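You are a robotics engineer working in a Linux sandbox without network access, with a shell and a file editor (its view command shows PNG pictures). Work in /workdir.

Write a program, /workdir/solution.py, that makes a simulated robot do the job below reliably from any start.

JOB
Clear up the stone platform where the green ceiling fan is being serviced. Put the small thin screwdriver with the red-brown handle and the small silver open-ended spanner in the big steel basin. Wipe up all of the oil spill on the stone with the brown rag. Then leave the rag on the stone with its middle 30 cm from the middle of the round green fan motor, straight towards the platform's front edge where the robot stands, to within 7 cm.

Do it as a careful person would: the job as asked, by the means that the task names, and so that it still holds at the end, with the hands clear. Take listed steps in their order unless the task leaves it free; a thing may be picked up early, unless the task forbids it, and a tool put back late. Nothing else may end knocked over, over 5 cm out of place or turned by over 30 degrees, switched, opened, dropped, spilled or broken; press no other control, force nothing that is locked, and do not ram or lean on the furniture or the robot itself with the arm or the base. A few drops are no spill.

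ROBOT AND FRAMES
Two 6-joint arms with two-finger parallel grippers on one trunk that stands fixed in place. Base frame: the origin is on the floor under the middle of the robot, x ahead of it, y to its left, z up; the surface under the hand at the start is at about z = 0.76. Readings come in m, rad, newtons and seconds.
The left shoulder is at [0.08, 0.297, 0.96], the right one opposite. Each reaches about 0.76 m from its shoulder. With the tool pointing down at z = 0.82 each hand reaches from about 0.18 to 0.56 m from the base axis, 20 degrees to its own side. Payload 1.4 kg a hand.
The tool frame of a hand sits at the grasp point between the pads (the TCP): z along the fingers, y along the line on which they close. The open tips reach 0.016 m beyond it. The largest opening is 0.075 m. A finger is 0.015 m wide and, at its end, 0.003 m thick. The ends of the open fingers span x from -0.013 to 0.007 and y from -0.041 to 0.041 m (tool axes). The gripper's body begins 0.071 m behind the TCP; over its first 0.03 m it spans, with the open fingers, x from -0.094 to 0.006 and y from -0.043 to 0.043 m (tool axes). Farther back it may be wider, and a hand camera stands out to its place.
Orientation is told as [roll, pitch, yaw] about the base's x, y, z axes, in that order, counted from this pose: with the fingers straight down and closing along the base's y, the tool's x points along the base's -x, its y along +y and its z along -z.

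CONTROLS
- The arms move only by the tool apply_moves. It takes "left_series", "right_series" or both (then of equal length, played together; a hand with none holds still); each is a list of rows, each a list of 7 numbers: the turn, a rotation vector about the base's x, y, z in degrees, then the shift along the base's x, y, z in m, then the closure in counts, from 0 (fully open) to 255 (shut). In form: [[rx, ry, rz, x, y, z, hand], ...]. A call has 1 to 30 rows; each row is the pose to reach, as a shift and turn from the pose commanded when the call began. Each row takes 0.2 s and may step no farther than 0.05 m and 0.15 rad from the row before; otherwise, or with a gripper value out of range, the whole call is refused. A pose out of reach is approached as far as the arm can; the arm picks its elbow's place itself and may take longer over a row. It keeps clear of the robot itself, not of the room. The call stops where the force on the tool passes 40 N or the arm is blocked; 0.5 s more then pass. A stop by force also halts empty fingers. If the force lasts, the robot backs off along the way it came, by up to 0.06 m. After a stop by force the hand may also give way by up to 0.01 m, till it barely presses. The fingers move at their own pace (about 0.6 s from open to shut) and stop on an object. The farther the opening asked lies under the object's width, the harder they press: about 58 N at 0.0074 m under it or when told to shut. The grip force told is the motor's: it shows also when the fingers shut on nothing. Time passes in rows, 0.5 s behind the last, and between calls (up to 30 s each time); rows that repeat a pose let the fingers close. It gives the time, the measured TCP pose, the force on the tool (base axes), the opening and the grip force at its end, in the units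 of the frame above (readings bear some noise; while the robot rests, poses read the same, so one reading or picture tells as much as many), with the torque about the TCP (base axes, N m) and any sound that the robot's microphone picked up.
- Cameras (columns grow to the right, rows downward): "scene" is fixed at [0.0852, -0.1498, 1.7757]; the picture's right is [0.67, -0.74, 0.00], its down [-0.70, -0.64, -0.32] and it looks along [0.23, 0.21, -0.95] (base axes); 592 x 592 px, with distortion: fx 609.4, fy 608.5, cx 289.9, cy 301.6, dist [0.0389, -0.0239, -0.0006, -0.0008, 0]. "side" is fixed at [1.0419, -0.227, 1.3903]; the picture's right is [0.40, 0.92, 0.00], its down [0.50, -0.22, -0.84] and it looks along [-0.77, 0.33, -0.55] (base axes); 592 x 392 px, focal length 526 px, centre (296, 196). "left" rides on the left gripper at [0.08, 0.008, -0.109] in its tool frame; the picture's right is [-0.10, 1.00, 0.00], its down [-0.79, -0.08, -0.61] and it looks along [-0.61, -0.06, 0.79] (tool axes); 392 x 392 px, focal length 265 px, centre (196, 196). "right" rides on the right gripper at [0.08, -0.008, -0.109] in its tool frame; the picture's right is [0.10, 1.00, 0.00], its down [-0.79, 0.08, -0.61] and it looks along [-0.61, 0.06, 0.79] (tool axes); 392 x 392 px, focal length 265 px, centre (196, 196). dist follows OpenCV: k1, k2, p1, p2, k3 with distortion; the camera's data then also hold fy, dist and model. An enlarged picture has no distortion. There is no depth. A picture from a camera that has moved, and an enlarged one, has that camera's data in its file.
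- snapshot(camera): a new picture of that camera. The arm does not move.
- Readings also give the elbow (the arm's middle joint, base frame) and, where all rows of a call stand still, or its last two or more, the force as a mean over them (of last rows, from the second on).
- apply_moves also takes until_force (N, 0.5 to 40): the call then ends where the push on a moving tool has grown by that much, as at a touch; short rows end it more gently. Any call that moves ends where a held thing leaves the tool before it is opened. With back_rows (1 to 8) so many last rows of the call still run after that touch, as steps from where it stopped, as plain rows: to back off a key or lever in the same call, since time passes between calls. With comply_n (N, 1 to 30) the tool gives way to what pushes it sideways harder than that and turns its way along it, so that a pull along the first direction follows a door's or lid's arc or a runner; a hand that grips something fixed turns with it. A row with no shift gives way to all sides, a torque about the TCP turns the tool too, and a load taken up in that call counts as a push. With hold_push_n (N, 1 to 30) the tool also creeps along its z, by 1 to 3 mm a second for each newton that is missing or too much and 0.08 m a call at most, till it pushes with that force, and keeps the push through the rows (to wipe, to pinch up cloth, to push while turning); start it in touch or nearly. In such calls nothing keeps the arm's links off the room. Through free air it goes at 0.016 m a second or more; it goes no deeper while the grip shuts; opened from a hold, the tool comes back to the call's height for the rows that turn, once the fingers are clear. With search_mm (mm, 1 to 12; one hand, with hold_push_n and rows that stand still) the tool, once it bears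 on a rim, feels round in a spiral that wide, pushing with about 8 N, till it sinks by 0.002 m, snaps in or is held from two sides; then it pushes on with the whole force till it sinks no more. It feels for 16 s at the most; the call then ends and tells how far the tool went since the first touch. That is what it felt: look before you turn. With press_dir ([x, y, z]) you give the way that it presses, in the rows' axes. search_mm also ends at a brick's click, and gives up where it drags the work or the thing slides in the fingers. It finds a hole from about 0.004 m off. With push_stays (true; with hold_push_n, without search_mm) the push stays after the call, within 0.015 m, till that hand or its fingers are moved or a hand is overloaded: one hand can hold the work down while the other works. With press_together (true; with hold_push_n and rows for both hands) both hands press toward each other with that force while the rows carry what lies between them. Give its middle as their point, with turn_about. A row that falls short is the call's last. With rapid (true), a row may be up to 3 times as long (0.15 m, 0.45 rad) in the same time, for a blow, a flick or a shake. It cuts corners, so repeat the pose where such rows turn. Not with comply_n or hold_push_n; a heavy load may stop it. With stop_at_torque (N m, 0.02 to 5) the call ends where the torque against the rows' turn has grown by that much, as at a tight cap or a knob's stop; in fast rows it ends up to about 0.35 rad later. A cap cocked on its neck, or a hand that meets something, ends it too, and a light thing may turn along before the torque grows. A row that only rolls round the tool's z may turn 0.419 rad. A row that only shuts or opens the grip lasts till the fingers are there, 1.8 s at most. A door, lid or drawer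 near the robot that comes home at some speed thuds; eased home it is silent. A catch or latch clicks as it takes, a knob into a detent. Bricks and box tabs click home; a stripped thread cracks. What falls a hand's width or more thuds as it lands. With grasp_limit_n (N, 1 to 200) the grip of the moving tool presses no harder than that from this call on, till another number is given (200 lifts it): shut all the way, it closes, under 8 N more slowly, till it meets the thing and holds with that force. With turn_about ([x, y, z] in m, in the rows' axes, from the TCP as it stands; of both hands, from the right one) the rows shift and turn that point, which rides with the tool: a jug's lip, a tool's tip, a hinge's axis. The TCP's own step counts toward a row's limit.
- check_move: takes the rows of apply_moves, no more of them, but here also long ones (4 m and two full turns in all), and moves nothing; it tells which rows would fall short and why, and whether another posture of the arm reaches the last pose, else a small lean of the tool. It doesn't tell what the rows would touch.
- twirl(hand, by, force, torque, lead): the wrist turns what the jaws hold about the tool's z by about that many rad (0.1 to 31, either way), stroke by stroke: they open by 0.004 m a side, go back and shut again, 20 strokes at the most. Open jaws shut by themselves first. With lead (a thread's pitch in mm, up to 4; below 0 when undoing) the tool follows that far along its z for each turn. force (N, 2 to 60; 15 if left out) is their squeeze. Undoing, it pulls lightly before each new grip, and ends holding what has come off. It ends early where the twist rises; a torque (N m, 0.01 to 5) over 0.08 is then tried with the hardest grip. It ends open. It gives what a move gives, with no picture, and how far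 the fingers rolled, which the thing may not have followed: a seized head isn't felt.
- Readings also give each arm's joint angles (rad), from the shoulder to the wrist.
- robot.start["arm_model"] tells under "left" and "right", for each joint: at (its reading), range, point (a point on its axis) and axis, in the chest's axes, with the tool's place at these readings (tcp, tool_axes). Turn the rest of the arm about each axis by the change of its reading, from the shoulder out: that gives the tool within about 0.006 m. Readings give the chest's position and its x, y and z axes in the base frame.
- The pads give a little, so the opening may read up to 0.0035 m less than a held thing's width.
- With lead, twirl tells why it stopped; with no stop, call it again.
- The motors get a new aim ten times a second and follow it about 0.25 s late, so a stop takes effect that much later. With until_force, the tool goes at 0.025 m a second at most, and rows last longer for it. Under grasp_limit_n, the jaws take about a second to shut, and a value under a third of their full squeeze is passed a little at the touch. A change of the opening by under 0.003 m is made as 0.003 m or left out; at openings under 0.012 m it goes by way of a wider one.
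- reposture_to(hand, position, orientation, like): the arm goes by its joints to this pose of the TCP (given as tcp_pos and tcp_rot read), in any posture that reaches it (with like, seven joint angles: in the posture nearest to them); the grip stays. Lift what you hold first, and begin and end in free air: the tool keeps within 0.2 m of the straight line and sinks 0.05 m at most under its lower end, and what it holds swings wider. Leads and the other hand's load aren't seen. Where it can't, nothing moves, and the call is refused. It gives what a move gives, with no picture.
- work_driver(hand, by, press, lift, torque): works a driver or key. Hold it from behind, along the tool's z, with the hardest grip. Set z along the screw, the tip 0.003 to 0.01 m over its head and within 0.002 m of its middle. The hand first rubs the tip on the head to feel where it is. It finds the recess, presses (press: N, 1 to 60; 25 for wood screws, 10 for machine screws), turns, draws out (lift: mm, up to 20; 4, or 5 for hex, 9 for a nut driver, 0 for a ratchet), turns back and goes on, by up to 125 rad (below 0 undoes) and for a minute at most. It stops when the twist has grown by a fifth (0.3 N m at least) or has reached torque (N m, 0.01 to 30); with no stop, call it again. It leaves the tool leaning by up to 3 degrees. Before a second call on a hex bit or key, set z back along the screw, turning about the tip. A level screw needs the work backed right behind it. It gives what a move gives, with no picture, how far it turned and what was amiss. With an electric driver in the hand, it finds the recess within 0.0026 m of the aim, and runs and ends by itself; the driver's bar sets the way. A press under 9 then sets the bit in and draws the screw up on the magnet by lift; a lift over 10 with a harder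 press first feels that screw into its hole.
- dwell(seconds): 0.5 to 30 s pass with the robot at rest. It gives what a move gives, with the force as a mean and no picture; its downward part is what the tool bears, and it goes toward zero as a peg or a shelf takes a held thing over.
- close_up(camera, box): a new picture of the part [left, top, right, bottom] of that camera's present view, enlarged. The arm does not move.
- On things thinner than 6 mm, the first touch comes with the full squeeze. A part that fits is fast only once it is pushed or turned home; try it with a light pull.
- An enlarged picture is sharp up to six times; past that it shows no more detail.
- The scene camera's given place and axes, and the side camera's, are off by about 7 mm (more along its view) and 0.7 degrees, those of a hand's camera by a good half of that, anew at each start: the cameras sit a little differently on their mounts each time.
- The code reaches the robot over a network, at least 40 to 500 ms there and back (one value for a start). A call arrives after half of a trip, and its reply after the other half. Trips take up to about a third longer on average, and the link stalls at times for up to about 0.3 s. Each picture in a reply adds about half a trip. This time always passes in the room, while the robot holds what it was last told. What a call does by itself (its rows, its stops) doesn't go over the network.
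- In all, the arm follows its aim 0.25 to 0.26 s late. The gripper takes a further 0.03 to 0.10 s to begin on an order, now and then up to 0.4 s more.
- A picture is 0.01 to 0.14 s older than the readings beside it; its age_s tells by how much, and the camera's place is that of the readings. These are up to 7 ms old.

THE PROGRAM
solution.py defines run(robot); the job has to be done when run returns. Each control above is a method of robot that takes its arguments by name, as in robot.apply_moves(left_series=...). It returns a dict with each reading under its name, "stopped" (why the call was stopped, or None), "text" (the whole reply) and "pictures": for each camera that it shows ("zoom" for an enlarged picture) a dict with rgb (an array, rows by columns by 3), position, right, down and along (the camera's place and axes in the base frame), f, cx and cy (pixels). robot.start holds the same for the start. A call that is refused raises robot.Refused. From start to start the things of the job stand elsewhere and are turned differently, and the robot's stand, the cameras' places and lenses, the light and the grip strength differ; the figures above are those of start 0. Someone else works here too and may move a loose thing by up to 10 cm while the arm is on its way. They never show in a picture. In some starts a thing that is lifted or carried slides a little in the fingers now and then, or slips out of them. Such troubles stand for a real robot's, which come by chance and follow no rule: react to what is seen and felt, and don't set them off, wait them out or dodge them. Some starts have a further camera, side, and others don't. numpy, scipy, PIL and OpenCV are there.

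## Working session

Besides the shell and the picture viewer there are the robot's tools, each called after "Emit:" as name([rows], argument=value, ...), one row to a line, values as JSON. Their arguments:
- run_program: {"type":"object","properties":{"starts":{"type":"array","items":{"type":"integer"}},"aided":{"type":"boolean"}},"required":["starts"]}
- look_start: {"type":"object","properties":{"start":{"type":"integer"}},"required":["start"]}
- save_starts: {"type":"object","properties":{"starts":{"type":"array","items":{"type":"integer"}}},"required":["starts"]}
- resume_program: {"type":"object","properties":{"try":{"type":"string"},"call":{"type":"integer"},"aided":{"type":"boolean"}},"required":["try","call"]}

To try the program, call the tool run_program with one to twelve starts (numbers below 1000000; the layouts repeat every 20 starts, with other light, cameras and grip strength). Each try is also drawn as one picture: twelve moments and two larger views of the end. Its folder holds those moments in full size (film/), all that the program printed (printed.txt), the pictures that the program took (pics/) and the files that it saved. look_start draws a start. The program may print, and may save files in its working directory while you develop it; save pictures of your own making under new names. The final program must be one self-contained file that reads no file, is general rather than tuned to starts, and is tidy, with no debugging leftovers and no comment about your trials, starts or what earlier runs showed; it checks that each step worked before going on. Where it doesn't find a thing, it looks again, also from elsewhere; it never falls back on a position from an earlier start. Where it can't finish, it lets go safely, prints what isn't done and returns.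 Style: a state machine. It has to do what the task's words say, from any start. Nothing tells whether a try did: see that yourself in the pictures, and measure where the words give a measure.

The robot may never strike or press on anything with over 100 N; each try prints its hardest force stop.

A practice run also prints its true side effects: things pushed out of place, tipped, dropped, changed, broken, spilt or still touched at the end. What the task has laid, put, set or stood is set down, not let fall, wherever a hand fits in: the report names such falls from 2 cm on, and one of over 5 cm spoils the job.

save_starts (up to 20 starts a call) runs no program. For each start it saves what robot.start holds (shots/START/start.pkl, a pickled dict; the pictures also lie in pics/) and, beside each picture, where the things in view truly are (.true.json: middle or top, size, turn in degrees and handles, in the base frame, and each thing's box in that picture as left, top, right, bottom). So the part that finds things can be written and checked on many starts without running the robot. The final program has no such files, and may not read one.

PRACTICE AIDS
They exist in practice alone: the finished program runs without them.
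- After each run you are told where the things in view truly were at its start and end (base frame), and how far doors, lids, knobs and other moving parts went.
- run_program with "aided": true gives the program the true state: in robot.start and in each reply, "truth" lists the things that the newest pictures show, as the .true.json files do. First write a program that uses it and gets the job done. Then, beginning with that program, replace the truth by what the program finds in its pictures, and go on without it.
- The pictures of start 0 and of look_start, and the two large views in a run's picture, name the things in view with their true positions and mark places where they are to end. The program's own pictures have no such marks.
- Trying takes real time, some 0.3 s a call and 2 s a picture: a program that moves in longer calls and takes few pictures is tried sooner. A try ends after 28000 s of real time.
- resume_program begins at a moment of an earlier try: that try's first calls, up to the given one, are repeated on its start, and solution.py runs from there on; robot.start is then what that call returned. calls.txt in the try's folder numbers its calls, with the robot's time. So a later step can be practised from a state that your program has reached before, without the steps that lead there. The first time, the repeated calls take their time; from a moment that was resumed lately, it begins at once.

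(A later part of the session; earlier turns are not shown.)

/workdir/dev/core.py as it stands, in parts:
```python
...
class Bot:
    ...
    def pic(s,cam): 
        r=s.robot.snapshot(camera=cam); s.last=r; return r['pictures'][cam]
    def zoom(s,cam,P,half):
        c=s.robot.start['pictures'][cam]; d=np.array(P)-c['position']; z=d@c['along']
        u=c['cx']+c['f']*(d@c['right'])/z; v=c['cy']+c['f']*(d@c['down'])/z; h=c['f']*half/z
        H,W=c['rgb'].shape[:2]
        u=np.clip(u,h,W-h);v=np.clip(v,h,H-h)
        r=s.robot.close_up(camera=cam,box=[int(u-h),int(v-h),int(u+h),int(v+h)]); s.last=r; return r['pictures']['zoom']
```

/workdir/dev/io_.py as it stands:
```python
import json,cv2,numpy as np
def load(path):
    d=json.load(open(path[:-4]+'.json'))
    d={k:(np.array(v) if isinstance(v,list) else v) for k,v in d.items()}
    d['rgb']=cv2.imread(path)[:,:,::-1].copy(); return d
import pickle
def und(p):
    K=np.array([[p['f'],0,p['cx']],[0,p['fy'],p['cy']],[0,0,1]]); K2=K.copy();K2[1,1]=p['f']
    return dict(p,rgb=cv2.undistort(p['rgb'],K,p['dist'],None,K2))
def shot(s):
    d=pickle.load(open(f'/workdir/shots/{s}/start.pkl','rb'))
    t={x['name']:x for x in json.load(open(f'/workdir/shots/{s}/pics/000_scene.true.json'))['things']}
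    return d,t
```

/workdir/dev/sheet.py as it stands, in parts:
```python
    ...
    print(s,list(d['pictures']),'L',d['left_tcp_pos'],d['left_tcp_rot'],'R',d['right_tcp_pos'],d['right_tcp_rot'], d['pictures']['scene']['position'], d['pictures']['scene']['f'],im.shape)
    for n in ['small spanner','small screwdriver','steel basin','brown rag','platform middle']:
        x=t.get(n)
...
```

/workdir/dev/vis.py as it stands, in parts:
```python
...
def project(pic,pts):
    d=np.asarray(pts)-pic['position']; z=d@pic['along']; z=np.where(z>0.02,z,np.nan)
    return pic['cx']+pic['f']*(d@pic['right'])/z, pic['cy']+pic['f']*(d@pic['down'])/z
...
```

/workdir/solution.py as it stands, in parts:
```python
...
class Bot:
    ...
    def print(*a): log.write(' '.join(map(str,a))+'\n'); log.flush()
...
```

```bash
cd /workdir/dev; cat > per.py <<'E'
import cv2
import numpy as np
from scipy.spatial.transform import Rotation
from collections import namedtuple
STONE = 0.76
RIM_Z, RIM_OUTER, RIM_INNER = STONE + 0.075, 0.114, 0.105
MOTOR_Z, MOTOR_RADIUS = STONE + 0.035, 0.09
RAG_Z = STONE + 0.015
Tool = namedtuple("Tool", "grip angle")
def unit(a): return np.array([np.cos(a), np.sin(a)])

def project(picture, points):
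    """Pixel column and row of base-frame points; NaN for points behind the camera."""
    ray = np.asarray(points) - picture["position"]
    depth = ray @ picture["along"]
    depth = np.where(depth > 0.02, depth, np.nan)
    return (picture["cx"] + picture["f"] * (ray @ picture["right"]) / depth,
            picture["cy"] + picture["f"] * (ray @ picture["down"]) / depth)


class Map:
    """Pictures redrawn as seen from straight above, on the level plane at height z."""

    def __init__(self, pictures, low, high, z=STONE, pixel=0.001):
        self.low, self.z, self.pixel = np.array(low, float), z, pixel
        x, y = np.meshgrid(np.arange(low[0], high[0], pixel), np.arange(low[1], high[1], pixel))
        self.grid = np.dstack([x, y])
        points = np.dstack([x, y, np.full_like(x, z)])
        self.rgb = np.zeros(x.shape + (3,), np.uint8)
        self.seen = np.zeros(x.shape, bool)
        for picture in pictures:
            u, v = (np.nan_to_num(c, nan=-9.0).astype(np.float32) for c in project(picture, points))
            rows, columns = picture["rgb"].shape[:2]
            inside = (u > -1) & (u < columns + 1) & (v > -1) & (v < rows + 1)
            warped = cv2.remap(picture["rgb"], u - 0.5, v - 0.5, cv2.INTER_LINEAR,
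                               borderMode=cv2.BORDER_REPLICATE)
            self.rgb[inside] = warped[inside]
            self.seen |= inside
        self.inner = cv2.erode(self.seen.astype(np.uint8), np.ones((7, 7))) > 0

    def place(self, pixels):
        return self.low + np.asarray(pixels) * self.pixel

    def within(self, centre, radius):
        return np.linalg.norm(self.grid - centre, axis=2) < radius

    def lab(self):
        """Lab colours, balanced so that the stone is a neutral dark grey."""
        rgb = self.rgb.astype(np.float32)
        dull = self.seen & (np.ptp(rgb, axis=2) < 0.35 * rgb.max(axis=2))
        stone = np.median(rgb[dull], axis=0) if dull.any() else np.full(3, 84.0, np.float32)
        return cv2.cvtColor(np.clip(rgb * (0.33 / stone), 0, 1), cv2.COLOR_RGB2Lab)

    def coloured(self, hues, chromas):
        _, a, b = cv2.split(cv2.GaussianBlur(self.lab(), (0, 0), 1.0))
        hue, chroma = np.degrees(np.arctan2(b, a)), np.hypot(a, b)
        return (hue > hues[0]) & (hue < hues[1]) & (chroma > chromas[0]) & (chroma < chromas[1])

    def edges(self):
        """Edge directions as double-angle vectors, so that light and dark edges count alike."""
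        grey = cv2.GaussianBlur(cv2.cvtColor(self.rgb, cv2.COLOR_RGB2GRAY).astype(np.float32), (0, 0), 0.9)
        gx, gy = (cv2.Scharr(grey, -1, *order) / 32 for order in ((1, 0), (0, 1)))
        weight = self.inner / (gx * gx + gy * gy + 6)
        return np.dstack([(gx * gx - gy * gy) * weight, 2 * gx * gy * weight]).astype(np.float32)

    def trace(self, field, points, values):
        """Mean of field times values over an outline, for the outline's origin at every pixel."""
        cells = np.round(points / self.pixel).astype(int)
        half = np.abs(cells).max()
        stencil = np.zeros((2 * half + 1, 2 * half + 1, values.shape[1]), np.float32)
        np.add.at(stencil, (cells[:, 1] + half, cells[:, 0] + half), values / len(cells))
        padded = cv2.copyMakeBorder(field, half, half, half, half, cv2.BORDER_CONSTANT)
        return cv2.matchTemplate(padded, stencil, cv2.TM_CCORR)

    def match(self, edges, points, normals):
        return self.trace(edges, points, unit(2 * normals).T)


def blobs(mask, bridge):
    kernel = cv2.getStructuringElement(cv2.MORPH_ELLIPSE, (bridge, bridge))
    closed = cv2.morphologyEx(mask.astype(np.uint8), cv2.MORPH_CLOSE, kernel)
    count, labels, stats, _ = cv2.connectedComponentsWithStats(closed)
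    for index in 1 + np.argsort(-stats[1:, cv2.CC_STAT_AREA])[:25]:
        yield labels == index


def peak(score):
    row, column = np.unravel_index(np.argmax(score), score.shape)
    return score[row, column], (column, row)

def spanner_scores(view):
    edges = view.edges()
    along = np.arange(-0.034, 0.0341, 0.0005)
    arc = np.radians(np.r_[np.arange(55, 150, 3), -np.arange(55, 150, 3)])
    best = np.full(view.seen.shape,-1.0); ang=np.zeros(view.seen.shape)
    for angle in np.radians(np.arange(0, 180, 3)):
        ahead, aside = unit(angle), unit(angle + np.pi / 2)
        shank = np.vstack([np.outer(along, ahead) + side * 0.0052 * aside for side in (-1, 1)])
        head = 0.0497 * ahead + 0.013 * unit(angle + arc).T
        score = np.minimum(view.match(edges, shank, np.full(len(shank), angle + np.pi / 2)),
                           view.match(edges, np.vstack([head, -head]), np.tile(angle + arc, 2)))
        ang[score>best]=angle; best=np.maximum(best,score)
    return best,ang
E
cat > t.py <<'E'
from per import *
from io_ import *
import glob,time
def rep(tag,M,true):
    t=time.time(); s,a=spanner_scores(M); near=M.within(true,0.045)
    v,p=peak(np.where(near,s,-1)); w,q=peak(np.where(M.within(true,0.08),-1,s))
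    print(tag,f'{v:.2f}',((M.place(p)-true)*1000).round(),round(np.degrees(a[p[1],p[0]])),f'| other {w:.2f}',M.place(q).round(2),f'{time.time()-t:.1f}s')
for d in sorted(glob.glob('../runs/006*')):
    _,t=shot(int(d[-2:])%20); sp=np.array(t['small spanner']['centre'][:2]); b=np.array(t['steel basin']['centre'][:2])
    z=[load(f) for f in sorted(glob.glob(d+'/pics/*zoom.png'))]
    rep(d[-2:]+f' stone yaw {t["small spanner"]["yaw"]%180}',Map(z[:4],(0.15,-0.4),(0.8,0.6)),sp)
    rep('   basin',Map(z[4:],b-0.15,b+0.15),b)
    fs=[f for f in sorted(glob.glob(d+'/pics/*.png')) if 'zoom' not in f and '000_' not in f]
    for i in (7,8): rep('   hand',Map([load(fs[i])],sp-0.16,sp+0.16),sp)
for s in (40,41,43,46,58,6,16):
    d,t=shot(s); sp=np.array(t['small spanner']['centre'][:2]); rep(f'{s} plain',Map([und(d['pictures']['scene'])],(0.15,-0.4),(0.8,0.6)),sp)
E
python3 t.py
```

```text
28 stone yaw 88.0 0.85 [-5.  2.] 87 | other 0.57 [ 0.57 -0.26] 7.5s
   basin 0.65 [ -1. -17.] 120 | other 0.49 [ 0.17 -0.2 ] 1.0s
   hand 0.93 [ 8. 12.] 87 | other 0.50 [ 0.38 -0.1 ] 1.9s
   hand 0.90 [ 5. 10.] 87 | other 0.45 [ 0.36 -0.12] 1.5s
33 stone yaw 84.0 0.92 [-10.  -2.] 84 | other 0.57 [ 0.66 -0.21] 7.8s
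   basin 0.67 [ -3. -20.] 18 | other 0.48 [ 0.48 -0.1 ] 1.1s
   hand 0.87 [ 3. -4.] 84 | other 0.34 [0.64 0.16] 1.6s
   hand 0.73 [-3. -6.] 84 | other 0.37 [0.62 0.2 ] 1.4s
34 stone yaw 57.0 0.90 [  3. -10.] 57 | other 0.57 [ 0.64 -0.22] 7.3s
   basin 0.83 [ -3. -20.] 120 | other 0.50 [ 0.43 -0.13] 1.0s
   hand 0.93 [8. 5.] 60 | other 0.39 [ 0.62 -0.02] 1.7s
   hand 0.85 [10.  6.] 60 | other 0.37 [0.62 0.03] 1.5s
36 stone yaw 79.0 0.91 [ 9. -6.] 78 | other 0.64 [0.22 0.08] 7.4s
   basin 0.49 [-3. -2.] 27 | other 0.48 [ 0.34 -0.01] 1.0s
   hand 0.82 [13.  4.] 81 | other 0.38 [0.5  0.18] 1.4s
   hand 0.77 [11.  5.] 81 | other 0.41 [0.55 0.18] 1.8s
38 stone yaw 61.0 0.96 [-5.  9.] 60 | other 0.61 [ 0.65 -0.21] 7.2s
   basin 0.31 [ 6. -8.] 123 | other 0.52 [ 0.28 -0.19] 1.3s
   hand 0.55 [-36. -25.] 63 | other 0.43 [ 0.46 -0.04] 1.7s
   hand 0.64 [14. 10.] 60 | other 0.49 [ 0.5  -0.02] 1.7s
39 stone yaw 166.0 0.83 [ 5. -4.] 165 | other 0.61 [ 0.56 -0.18] 7.0s
   basin 0.63 [  6. -11.] 57 | other 0.48 [ 0.3  -0.19] 1.1s
   hand 0.84 [-1.  3.] 168 | other 0.33 [0.55 0.08] 1.6s
   hand 0.56 [4. 5.] 168 | other 0.39 [0.52 0.16] 1.6s
40 plain 0.88 [-6.  6.] 6 | other 0.57 [ 0.56 -0.16] 7.6s
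41 plain 0.78 [5. 0.] 105 | other 0.59 [ 0.58 -0.21] 7.1s
43 plain 0.91 [11.  5.] 144 | other 0.57 [ 0.68 -0.2 ] 7.5s
46 plain 0.80 [-3.  6.] 51 | other 0.65 [ 0.66 -0.1 ] 7.6s
58 plain 0.89 [-16.   2.] 60 | other 0.56 [ 0.66 -0.2 ] 6.9s
6 plain 0.74 [-8. -2.] 48 | other 0.58 [ 0.64 -0.12] 7.6s
16 plain 0.80 [-2.  1.] 81 | other 0.60 [ 0.67 -0.15] 7.4s
```

```bash
cd /workdir; ls; ls dev runs; cat dev/core.py
```

```text
dev
pics
runs
shots
solution.py
start0
dev:
core.py
io_.py
kin.py
log.txt
map28.png
map33.png
map34.png
map36.png
map38.png
map39.png
mock.py
mont.py
per.py
plan.py
sheet.py
sheet0.png
sheet1.png
sheet2.png
sheet3.png
sheet4.png
side.png
t.py
v.png
vis.py

runs:
002_start0
003_start5
004_start5
005_start22
005_start26
005_start28
005_start31
005_start33
005_start34
005_start36
005_start37
005_start38
005_start39
006_start28
006_start33
006_start34
006_start36
006_start38
006_start39
import numpy as np, cv2, time, pickle
from scipy.spatial.transform import Rotation as Ro
DOWN=np.diag([-1.,1,-1])
def turn(axis,a): return Ro.from_euler(axis,a).as_matrix()
def attitude(heading,tilt=0.,lean=0.):
    return turn('z',heading)@turn('x',lean)@turn('y',-tilt)@DOWN
class Kin:
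    def __init__(s,start,side):
        m=start['arm_model'][side]
        use=[i for i,a in enumerate(m['axis']) if np.linalg.norm(a)>0.5]
        chest=np.array(start['chest position'])
        pt=np.array(m['point'])[use]+chest; ax=np.array(m['axis'])[use]
        tcp=np.array(m['tcp'])+chest; R=np.array(m['tool_axes']).T
        wrist=pt[5]+ax[5]*np.dot(pt[4]-pt[5],ax[5])
        s.base=pt[0][:2]; s.sh=np.array([np.linalg.norm(pt[1][:2]-s.base),pt[1][2]])
        s.l1=np.linalg.norm(pt[2]-pt[1]); s.l2=np.linalg.norm(pt[3]-pt[2]); s.l3=np.linalg.norm(wrist-pt[3])
        s.w=R.T@(wrist-tcp)
        g=s.angles(tcp,R)
        F=turn('z',g[0])
        ideal=[np.array([0,0,1.]),F[:,1],F[:,1],F[:,1],(F@turn('y',g[1:4].sum()))[:,0],-R[:,2]]
        sign=np.sign([a@b for a,b in zip(ax,ideal)])
        ends=g[:,None]+sign[:,None]*(np.array(m['range'])[use]-np.array(m['at'])[use][:,None])
        s.lo,s.hi=ends.min(1),ends.max(1)
    def angles(s,p,R):
        W=p+R@s.w; d=W[:2]-s.base; az=np.arctan2(d[1],d[0])
        th,ph,ps=Ro.from_matrix(turn('z',-az)@R@DOWN).as_euler('YXZ')
        r=np.hypot(*d)-s.sh[0]+s.l3*np.sin(th); z=W[2]-s.sh[1]+s.l3*np.cos(th)
        c=(r*r+z*z-s.l1**2-s.l2**2)/(2*s.l1*s.l2)
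        c=np.clip(c,-1,1)
        bend=np.arccos(c); up=np.arctan2(r,z)-np.arctan2(s.l2*np.sin(bend),s.l1+s.l2*c)
        return np.array([az,up,bend,th-up-bend,ph,ps])
    def pose(s,g):
        az,up,bend,wr,ph,ps=g; th=up+bend+wr
        r=s.sh[0]+s.l1*np.sin(up)+s.l2*np.sin(up+bend)-s.l3*np.sin(th)
        z=s.sh[1]+s.l1*np.cos(up)+s.l2*np.cos(up+bend)-s.l3*np.cos(th)
        R=turn('z',az)@Ro.from_euler('YXZ',[th,ph,ps]).as_matrix()@DOWN
        return np.array([s.base[0]+r*np.cos(az),s.base[1]+r*np.sin(az),z])-R@s.w,R
    def margin(s,p,R):
        g=s.angles(p,R)
        if g is None: return -1
        return min((g-s.lo).min(),(s.hi-g).min(),g[2]-0.15)
class Bot:
    def __init__(s,robot):
        s.robot=robot; s.r=robot.start; s.kin={k:Kin(robot.start,k) for k in ('left','right')}; s.grip={'left':0,'right':0}
    def pose(s,side): return np.array(s.r[side+'_tcp_pos']),Ro.from_euler('xyz',s.r[side+'_tcp_rot']).as_matrix()@DOWN
    def play(s,side,poses,**k):
        p0,R0=s.pose(side)
        for i in range(0,len(poses),30):
            part=poses[i:i+30]
            rows=[[*map(float,np.degrees(Ro.from_matrix(R@R0.T).as_rotvec())),*map(float,p-p0),s.grip[side]] for p,R in part]
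            s.r=s.robot.apply_moves(**{side+'_series':rows},**k)
            p0,R0=part[-1]
            s.show(side,k)
            if s.r['stopped']: break
        return s.r['stopped']
    def show(s,side,k=''):
        r=s.r
        extra=[l for l in r['text'].split('\n') if not l.startswith(('left_','right_','chest','time','left joints','right joints'))]
        print(r['time'],side,r[side+'_tcp_pos'],r[side+'_tcp_rot'],'F',r[side+'_wrist_force'],'w',r[side+'_grip_width'],r[side+'_grip_force'],k,extra)
    def line(s,side,p,R=None,step=0.03,**k):
        p0,R0=s.pose(side); p=np.array(p,float); R=R0 if R is None else R
        w=Ro.from_matrix(R@R0.T).as_rotvec()
        n=int(max(np.linalg.norm(p-p0)/step,np.linalg.norm(w)/0.12))+1
        return s.play(side,[(p0+(p-p0)*i/n,Ro.from_rotvec(w*i/n).as_matrix()@R0) for i in range(1,n+1)],**k)
    def swing(s,side,p,R,**k):
        K=s.kin[side]; g0=K.angles(*s.pose(side)); g1=K.angles(np.array(p,float),R)
        for n in range(1,90):
            P=[K.pose(g0+(g1-g0)*i/n) for i in range(n+1)]
            if all(np.linalg.norm(a[0]-b[0])<0.04 and Ro.from_matrix(a[1]@b[1].T).magnitude()<0.13 for a,b in zip(P,P[1:])): break
        return s.play(side,P[1:],**k)
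    def set_grip(s,side,g,**k):
        s.grip[side]=g; return s.play(side,[s.pose(side)]*2,**k)
    def park(s,side):
        sg=1 if side=='left' else -1
        s.swing(side,*s.kin[side].pose([sg*0.9,0.0,1.5,-1.7,0,0]))
    def truth(s,name,r=None):
        t=(r or s.r)['truth']
        t=t['things'] if isinstance(t,dict) else t
        for x in t:
            if x['name']==name: return x
    def pic(s,cam): 
        r=s.robot.snapshot(camera=cam); s.last=r; return r['pictures'][cam]
    def zoom(s,cam,P,half):
        c=s.robot.start['pictures'][cam]; d=np.array(P)-c['position']; z=d@c['along']
        u=c['cx']+c['f']*(d@c['right'])/z; v=c['cy']+c['f']*(d@c['down'])/z; h=c['f']*half/z
        H,W=c['rgb'].shape[:2]
        u=np.clip(u,h,W-h);v=np.clip(v,h,H-h)
        r=s.robot.close_up(camera=cam,box=[int(u-h),int(v-h),int(u+h),int(v+h)]); s.last=r; return r['pictures']['zoom']
```

```bash
cd /workdir; cat dev/plan.py; cat dev/vis.py
```

```text
STONE=0.76
TIP=0.016
def hand_points(opening):
    h=opening/2; pts=[]
    def seg(a,b,n=6): pts.extend(np.linspace(a,b,n))
    for s in (-1,1):
        seg((-0.02,s*(h+0.004),0.0),(-0.094,s*(h+0.012),-0.062))
        seg((0.007,s*(h+0.004),0.0),(0.007,s*(h+0.008),-0.07))
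        seg((-0.005,s*(h+0.008),0.0),(-0.03,s*(h+0.04),-0.06))
        seg((-0.094,s*0.045,-0.071),(0.006,s*0.045,-0.071))
    seg((-0.094,-0.045,-0.071),(-0.094,0.045,-0.071))
    seg((0.0,0,-0.115),(0.075,0,-0.115))
    for y in (-0.02,0.02): pts.extend([(0.088,y,-0.102),(0.102,y,-0.12)])
    return np.array(pts)
def basin_gap(pts,basin):
    q=np.c_[np.hypot(*(pts[:,:2]-basin[:2]).T),pts[:,2]-STONE]
    best=np.inf
    for a,b in (((0.08,0),(0.107,0.075)),((0.107,0.075),(0.117,0.075))):
        a,b=np.array(a),np.array(b); t=np.clip((q-a)@(b-a)/((b-a)@(b-a)),0,1)
        best=min(best,np.linalg.norm(q-a-t[:,None]*(b-a),axis=1).min())
    return best
def tips_at(xy,z,R): return np.array([xy[0],xy[1],z])-R@[-0.003,0,TIP]
def plan_pick(K,xy,axis,basin):
    H=hand_points(0.045); best=None
    for heading in (axis,axis+np.pi):
        for tilt in np.radians(np.arange(-24,41,4)):
            for lean in np.radians([0,-5,5,-10,10,-15,15,-20,20]):
                R=attitude(heading,tilt,lean); p=tips_at(xy,STONE,R); look=p-0.10*R[:,2]
                m=min(K.margin(p-[0,0,0.005],R),K.margin(look,R),K.margin(p+[0,0,0.12]-0.03*R[:,2],R))
                if m<0.05: continue
                gap=min(basin_gap(H@R.T+q,basin) for q in (p,(p+look)/2,look))
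                cost=abs(np.degrees(tilt))+4*abs(np.degrees(lean))+40*max(0,0.35-m)+3000*max(0,0.025-gap)
                if best is None or cost<best[0]: best=(cost,heading,tilt,lean,m,gap)
    return best
def plan_stow(K,basin,tilt0,lean0):
    H=hand_points(0.03); best=None
    for heading in np.radians(np.arange(-180,180,15)):
        for tilt in np.radians(np.arange(-24,41,4)):
            for lean in np.radians([0,-8,8,-16,16]):
                R=attitude(heading,tilt,lean); p=tips_at(basin,STONE+0.004,R)
                m=min(K.margin(p-[0,0,0.005],R),K.margin(p+[0,0,0.11],R))
                if m<0.05: continue
                gap=basin_gap(H@R.T+p,basin)
                cost=1.5*abs(np.degrees(tilt-tilt0))+0.5*abs(np.degrees(lean-lean0))+40*max(0,0.35-m)+3000*max(0,0.025-gap)
                if best is None or cost<best[0]: best=(cost,heading,tilt,lean,m,gap)
    return best
import numpy as np, cv2
from scipy.spatial.transform import Rotation as Ro
STONE=0.76; PX=0.001
def project(pic,pts):
    d=np.asarray(pts)-pic['position']; z=d@pic['along']; z=np.where(z>0.02,z,np.nan)
    return pic['cx']+pic['f']*(d@pic['right'])/z, pic['cy']+pic['f']*(d@pic['down'])/z
class Plan:
    def __init__(s,pics,lo,hi,z=STONE,px=PX):
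        s.lo=np.array(lo,float); s.px=px; s.z=z; s.eye=pics[0]['position']
        x,y=np.meshgrid(np.arange(lo[0],hi[0],px),np.arange(lo[1],hi[1],px))
        G=np.dstack([x,y,np.full_like(x,z)])
        s.rgb=np.zeros(x.shape+(3,),np.uint8); s.seen=np.zeros(x.shape,bool)
        for p in pics:
            u,v=project(p,G); h,w=p['rgb'].shape[:2]
            ok=(u>-0.5)&(u<w+0.5)&(v>-0.5)&(v<h+0.5)
            im=cv2.remap(p['rgb'],np.nan_to_num(u-0.5).astype('f4'),np.nan_to_num(v-0.5).astype('f4'),cv2.INTER_LINEAR,borderMode=cv2.BORDER_REPLICATE)
            s.rgb[ok]=im[ok]; s.seen|=ok
    def xy(s,uv): return s.lo+np.asarray(uv)*s.px
    def uv(s,xy): return (np.asarray(xy)[...,:2]-s.lo)/s.px
def relief(rgb):
    g=cv2.GaussianBlur(cv2.cvtColor(rgb,cv2.COLOR_RGB2GRAY).astype('f4'),(0,0),1.0)
    g=g-cv2.GaussianBlur(g,(0,0),6)
    g=g/np.sqrt(cv2.GaussianBlur(g*g,(0,0),12)+9)
    return np.clip(128+45*g,0,255).astype('u1')
def features(plan):
    k,d=cv2.SIFT_create(contrastThreshold=0.03).detectAndCompute(relief(plan.rgb),cv2.erode(plan.seen.astype('u1'),np.ones((9,9))))
    return plan.xy(np.array([p.pt for p in k])),d
def register(pic,ref,verbose=False):
    c=pic['position']; a=pic['along']-0.35*pic['down']; c=c+a*(STONE-c[2])/min(a[2],-0.5)
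    half=np.clip(0.9*np.linalg.norm(c-pic['position']),0.15,0.3)
    view=Plan([pic],c[:2]-half,c[:2]+half)
    xy,d=features(view); rxy,rd=ref
    near=np.abs(rxy-c[:2]).max(1)<half+0.05; rxy,rd=rxy[near],rd[near]
    mask=(np.abs(xy[:,None]-rxy[None]).max(2)<0.07).astype('u1')
    m=[p for p,*q in (k for k in cv2.BFMatcher().knnMatch(d,rd,2,mask=mask) if len(k)==2) if p.distance<0.85*q[0].distance]
    src=np.c_[xy[[p.queryIdx for p in m]],np.full(len(m),STONE)]; dst=np.c_[rxy[[p.trainIdx for p in m]],np.full(len(m),STONE)]
    H,inl=cv2.findHomography(src[:,:2]*1000,dst[:,:2]*1000,cv2.RANSAC,1.5,maxIters=5000)
    inl=inl.ravel()>0
    uv=np.c_[project(pic,src[inl])]
    K=np.array([[pic['f'],0,pic['cx']],[0,pic['f'],pic['cy']],[0,0,1]])
    A=np.array([pic['right'],pic['down'],pic['along']])
    r,t=cv2.solvePnPRefineLM(dst[inl],uv,K,None,Ro.from_matrix(A).as_rotvec().reshape(3,1),(-A@pic['position']).reshape(3,1))
    B=Ro.from_rotvec(r.ravel()).as_matrix(); pos=-B.T@t.ravel()
    out=dict(pic,position=pos,right=B[0],down=B[1],along=B[2])
    res=np.linalg.norm(np.c_[project(out,dst[inl])]-uv,axis=1)
    D=B.T@A
    tcp=pic['position']+A.T@(np.array([[-0.10,1,0],[-0.79,-0.08,-0.61],[-0.61,-0.06,0.79]])@[-0.08,0,0.125])
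    if verbose: print(f'n {len(m)} inl {inl.sum()} res {np.sqrt((res**2).mean()):.2f} rot',np.degrees(Ro.from_matrix(D).as_rotvec()).round(1),'tip',((pos+D@(tcp-pic['position'])-tcp)*1000).round(1))
    return out
```

```bash
cd /workdir; cat dev/per.py; cat dev/io_.py; cat dev/mont.py; cat dev/mock.py
```

```text
import cv2
import numpy as np
from scipy.spatial.transform import Rotation
from collections import namedtuple
STONE = 0.76
RIM_Z, RIM_OUTER, RIM_INNER = STONE + 0.075, 0.114, 0.105
MOTOR_Z, MOTOR_RADIUS = STONE + 0.035, 0.09
RAG_Z = STONE + 0.015
Tool = namedtuple("Tool", "grip angle")
def unit(a): return np.array([np.cos(a), np.sin(a)])

def project(picture, points):
    """Pixel column and row of base-frame points; NaN for points behind the camera."""
    ray = np.asarray(points) - picture["position"]
    depth = ray @ picture["along"]
    depth = np.where(depth > 0.02, depth, np.nan)
    return (picture["cx"] + picture["f"] * (ray @ picture["right"]) / depth,
            picture["cy"] + picture["f"] * (ray @ picture["down"]) / depth)


class Map:
    """Pictures redrawn as seen from straight above, on the level plane at height z."""

    def __init__(self, pictures, low, high, z=STONE, pixel=0.001):
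        self.low, self.z, self.pixel = np.array(low, float), z, pixel
        x, y = np.meshgrid(np.arange(low[0], high[0], pixel), np.arange(low[1], high[1], pixel))
        self.grid = np.dstack([x, y])
        points = np.dstack([x, y, np.full_like(x, z)])
        self.rgb = np.zeros(x.shape + (3,), np.uint8)
        self.seen = np.zeros(x.shape, bool)
        for picture in pictures:
            u, v = (np.nan_to_num(c, nan=-9.0).astype(np.float32) for c in project(picture, points))
            rows, columns = picture["rgb"].shape[:2]
            inside = (u > -1) & (u < columns + 1) & (v > -1) & (v < rows + 1)
            warped = cv2.remap(picture["rgb"], u - 0.5, v - 0.5, cv2.INTER_LINEAR,
                               borderMode=cv2.BORDER_REPLICATE)
            self.rgb[inside] = warped[inside]
            self.seen |= inside
        self.inner = cv2.erode(self.seen.astype(np.uint8), np.ones((7, 7))) > 0

    def place(self, pixels):
        return self.low + np.asarray(pixels) * self.pixel

    def within(self, centre, radius):
        return np.linalg.norm(self.grid - centre, axis=2) < radius

    def lab(self):
        """Lab colours, balanced so that the stone is a neutral dark grey."""
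        rgb = self.rgb.astype(np.float32)
        dull = self.seen & (np.ptp(rgb, axis=2) < 0.35 * rgb.max(axis=2))
        stone = np.median(rgb[dull], axis=0) if dull.any() else np.full(3, 84.0, np.float32)
        return cv2.cvtColor(np.clip(rgb * (0.33 / stone), 0, 1), cv2.COLOR_RGB2Lab)

    def coloured(self, hues, chromas):
        _, a, b = cv2.split(cv2.GaussianBlur(self.lab(), (0, 0), 1.0))
        hue, chroma = np.degrees(np.arctan2(b, a)), np.hypot(a, b)
        return (hue > hues[0]) & (hue < hues[1]) & (chroma > chromas[0]) & (chroma < chromas[1])

    def edges(self):
        """Edge directions as double-angle vectors, so that light and dark edges count alike."""
        grey = cv2.GaussianBlur(cv2.cvtColor(self.rgb, cv2.COLOR_RGB2GRAY).astype(np.float32), (0, 0), 0.9)
        gx, gy = (cv2.Scharr(grey, -1, *order) / 32 for order in ((1, 0), (0, 1)))
        weight = self.inner / (gx * gx + gy * gy + 6)
        return np.dstack([(gx * gx - gy * gy) * weight, 2 * gx * gy * weight]).astype(np.float32)

    def trace(self, field, points, values):
        """Mean of field times values over an outline, for the outline's origin at every pixel."""
        cells = np.round(points / self.pixel).astype(int)
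        half = np.abs(cells).max()
        stencil = np.zeros((2 * half + 1, 2 * half + 1, values.shape[1]), np.float32)
        np.add.at(stencil, (cells[:, 1] + half, cells[:, 0] + half), values / len(cells))
        padded = cv2.copyMakeBorder(field, half, half, half, half, cv2.BORDER_CONSTANT)
        return cv2.matchTemplate(padded, stencil, cv2.TM_CCORR)

    def match(self, edges, points, normals):
        return self.trace(edges, points, unit(2 * normals).T)


def blobs(mask, bridge):
    kernel = cv2.getStructuringElement(cv2.MORPH_ELLIPSE, (bridge, bridge))
    closed = cv2.morphologyEx(mask.astype(np.uint8), cv2.MORPH_CLOSE, kernel)
    count, labels, stats, _ = cv2.connectedComponentsWithStats(closed)
    for index in 1 + np.argsort(-stats[1:, cv2.CC_STAT_AREA])[:25]:
        yield labels == index


def peak(score):
    row, column = np.unravel_index(np.argmax(score), score.shape)
    return score[row, column], (column, row)

def spanner_scores(view):
    edges = view.edges()
    along = np.arange(-0.034, 0.0341, 0.0005)
    arc = np.radians(np.r_[np.arange(55, 150, 3), -np.arange(55, 150, 3)])
    best = np.full(view.seen.shape,-1.0); ang=np.zeros(view.seen.shape)
    for angle in np.radians(np.arange(0, 180, 3)):
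        ahead, aside = unit(angle), unit(angle + np.pi / 2)
        shank = np.vstack([np.outer(along, ahead) + side * 0.0052 * aside for side in (-1, 1)])
        head = 0.0497 * ahead + 0.013 * unit(angle + arc).T
        score = np.minimum(view.match(edges, shank, np.full(len(shank), angle + np.pi / 2)),
                           view.match(edges, np.vstack([head, -head]), np.tile(angle + arc, 2)))
        ang[score>best]=angle; best=np.maximum(best,score)
    return best,ang
import json,cv2,numpy as np
def load(path):
    d=json.load(open(path[:-4]+'.json'))
    d={k:(np.array(v) if isinstance(v,list) else v) for k,v in d.items()}
    d['rgb']=cv2.imread(path)[:,:,::-1].copy(); return d
import pickle
def und(p):
    K=np.array([[p['f'],0,p['cx']],[0,p['fy'],p['cy']],[0,0,1]]); K2=K.copy();K2[1,1]=p['f']
    return dict(p,rgb=cv2.undistort(p['rgb'],K,p['dist'],None,K2))
def shot(s):
    d=pickle.load(open(f'/workdir/shots/{s}/start.pkl','rb'))
    t={x['name']:x for x in json.load(open(f'/workdir/shots/{s}/pics/000_scene.true.json'))['things']}
    return d,t
import sys,glob,cv2,numpy as np,os
# usage: mont.py out size cols files...
out,size,cols=sys.argv[1],int(sys.argv[2]),int(sys.argv[3]); fs=sys.argv[4:]
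ims=[]
for f in fs:
    a=cv2.imread(f); k=size/max(a.shape[:2]); a=cv2.resize(a,None,fx=k,fy=k,interpolation=cv2.INTER_AREA if k<1 else cv2.INTER_CUBIC)
    c=np.zeros((size,size,3),np.uint8); c[:min(size,a.shape[0]),:min(size,a.shape[1])]=a[:size,:size]
    lab=os.path.basename(f)[:-4]
    if 'runs/' in f: lab=f.split('runs/')[1].split('/')[0].split('start')[-1]+':'+lab
    cv2.putText(c,lab,(3,14),0,0.45,(0,255,255),1); ims.append(c)
while len(ims)%cols: ims.append(np.zeros((size,size,3),np.uint8))
cv2.imwrite(out,np.vstack([np.hstack(ims[i:i+cols]) for i in range(0,len(ims),cols)]))
import pickle,json,sys,runpy,numpy as np
from scipy.spatial.transform import Rotation as Ro
from core import Kin,DOWN
class Mock:
    class Refused(Exception): pass
    def __init__(s,n):
        s.start=pickle.load(open(f'/workdir/shots/{n}/start.pkl','rb'))
        s.start['truth']=json.load(open(f'/workdir/shots/{n}/pics/000_scene.true.json'))['things']
        s.r=dict(s.start); s.K={k:Kin(s.start,k) for k in ('left','right')}
    def apply_moves(s,left_series=None,right_series=None,**k):
        r=dict(s.r)
        for side,rows in (('left',left_series),('right',right_series)):
            if not rows: continue
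            assert len(rows)<=30
            p0=np.array(r[side+'_tcp_pos']);R0=Ro.from_euler('xyz',r[side+'_tcp_rot']); pp,Rp=p0,R0
            for row in rows:
                p=p0+row[3:6];R=Ro.from_rotvec(np.radians(row[:3]))*R0
                assert np.linalg.norm(p-pp)<=0.05 and (R*Rp.inv()).magnitude()<=0.15
                if s.K[side].margin(p,R.as_matrix()@DOWN)<0: print('  !! out of reach',side,p.round(3))
                pp,Rp=p,R
            r[side+'_tcp_pos']=list(p.round(4));r[side+'_tcp_rot']=list(R.as_euler('xyz').round(3))
        s.r=r; return r
    def snapshot(s,camera): return s.start
    def close_up(s,camera,box): return {'pictures':{'zoom':s.start['pictures'][camera]}}
if __name__=='__main__':
    import io,contextlib
    for n in map(int,sys.argv[1:]):
        f=io.StringIO()
        with contextlib.redirect_stdout(f): runpy.run_path("/workdir/solution.py")['run'](Mock(n))
        print(n,[l for l in f.getvalue().split('\n') if '!!' in l])
```

```bash
cd /workdir; sed -n '/^def run/,$p' solution.py; grep -n "^def \|^class " solution.py; ls runs/006_start28 runs/006_start28/pics | head -80; cat runs/006_start28/log.txt | head -40
```

```text
def run(robot):
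    b=Bot(robot); b.show=lambda *a:None
    log=open('log.txt','w')
    def print(*a): log.write(' '.join(map(str,a))+'\n'); log.flush()
    globals()['print']=print
    show=lambda side,k: Bot.show(b,side,k)
    T={n:b.truth(n,robot.start) for n in ('small screwdriver','small spanner','steel basin','brown rag')}
    basin=np.array(T['steel basin']['centre'])
    b.park('right'); b.park('left')
    def mosaic():
        for u in (0,296):
            for v in (0,296): robot.close_up(camera='scene',box=[u,v,u+296,v+296])
    mosaic()
    for tilt,r in ((18,0.47),(32,0.54)):
        R=attitude(-0.15,np.radians(tilt)); b.swing('left',[0.06+r*np.cos(0.15),0.3-r*np.sin(0.15),0.99],R); b.pic('left')
    b.park('left')
    for n in ('small screwdriver','small spanner'):
        o=[]
        for side in ('left','right'):
            K=b.kin[side]; k=plan_pick(K,T[n]['centre'],np.radians(T[n]['yaw']),basin)
            if k: c=plan_stow(K,basin,k[2],k[3]); o.append((k[0]+c[0],side,k,c))
        _,side,k,c=min(o)
        xy=np.array(T[n]['centre'][:2])
        R=attitude(*k[1:4]); p=tips_at(xy,STONE,R); look=p-0.10*R[:,2]
        b.grip[side]=0
        b.swing(side,p+[0,0,0.14]-0.03*R[:,2],R); b.line(side,look,R); b.pic(side)
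        b.grip[side]=120
        b.line(side,p-0.035*R[:,2],R); b.pic(side)
        b.line(side,p+[0,0,0.008],R);b.line(side,p+[0,0,0.008],R)
        b.play(side,[b.pose(side)]*6,hold_push_n=2,press_dir=[0,0,-1])
        print(n,side,np.degrees(k[1:4]).round(),'want',p.round(4)); show(side,'touch')
        b.set_grip(side,255); show(side,'shut')
        b.line(side,p+[0,0,0.13]-0.03*R[:,2],R); show(side,'up'); b.pic(side)
        R=attitude(*c[1:4]); p=tips_at(basin,STONE+0.004,R)
        b.swing(side,p+[0,0,0.11],R); b.line(side,p+[0,0,0.11],R); b.pic(side)
        b.line(side,p+[0,0,0.02],R);b.line(side,p+[0,0,0.02],R)
        b.play(side,[b.pose(side)]*8,hold_push_n=2,press_dir=[0,0,-1]); print(np.degrees(c[1:4]).round(),'want',p.round(4)); show(side,'down')
        b.set_grip(side,160)
        b.line(side,p+[0,0,0.11],R); b.pic(side)
        b.park(side)
    mosaic()
4:def turn(axis,a): return Ro.from_euler(axis,a).as_matrix()
5:def attitude(heading,tilt=0.,lean=0.):
7:class Kin:
42:class Bot:
91:def hand_points(opening):
103:def basin_gap(pts,basin):
110:def tips_at(xy,z,R): return np.array([xy[0],xy[1],z])-R@[-0.003,0,TIP]
111:def plan_pick(K,xy,axis,basin):
123:def plan_stow(K,basin,tilt0,lean0):
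135:def run(robot):
runs/006_start28:
calls.txt
film
film.png
log.txt
pics
printed.txt
solution.py

runs/006_start28/pics:
000_left.json
000_left.png
000_right.json
000_right.png
000_scene.json
000_scene.png
000_side.json
000_side.png
004_zoom.json
004_zoom.png
005_zoom.json
005_zoom.png
006_zoom.json
006_zoom.png
007_zoom.json
007_zoom.png
009_left.json
009_left.png
012_left.json
012_left.png
017_right.json
017_right.png
019_right.json
019_right.png
026_right.json
026_right.png
030_right.json
030_right.png
037_right.json
037_right.png
042_right.json
042_right.png
044_right.json
044_right.png
051_right.json
051_right.png
055_right.json
055_right.png
062_right.json
062_right.png
065_zoom.json
065_zoom.png
066_zoom.json
066_zoom.png
067_zoom.json
067_zoom.png
068_zoom.json
068_zoom.png
small screwdriver right [318.   0.   0.] want [0.3198 0.044  0.776 ]
26.1 right [0.3195, 0.0431, 0.7809] [-0.002, 0.0, -0.728] F [-1.6, -1.5, 5.1] w 0.0399 0.0 touch []
27.3 right [0.3235, 0.0472, 0.7802] [0.017, 0.002, -0.729] F [-4.0, -3.1, 3.4] w 0.009 55.4 shut []
29.1 right [0.3149, 0.0387, 0.9177] [-0.043, 0.004, -0.735] F [-1.6, -1.1, -3.9] w 0.009 55.3 up []
[-60.   8.   0.] want [ 0.2874 -0.1755  0.7794]
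36.4 right [0.2877, -0.1769, 0.7891] [-0.004, -0.143, -1.047] F [-0.1, 1.2, 2.2] w 0.009 54.4 down []
small spanner right [88. -4.  0.] want [ 0.4579 -0.1329  0.7762]
53.7 right [0.4583, -0.1345, 0.7794] [0.0, 0.071, 1.534] F [-2.4, -0.6, 4.9] w 0.0393 0.0 touch []
54.9 right [0.4619, -0.1336, 0.7787] [-0.016, 0.07, 1.534] F [-3.6, -0.8, 4.0] w 0.009 55.4 shut []
56.7 right [0.4534, -0.1339, 0.9222] [0.026, 0.084, 1.541] F [-3.7, -3.6, -2.7] w 0.009 55.2 up []
[-60.   8.   0.] want [ 0.2874 -0.1755  0.7794]
66.7 right [0.2877, -0.1759, 0.7937] [-0.002, -0.14, -1.049] F [-0.4, 0.1, 4.5] w 0.009 55.2 down []
```

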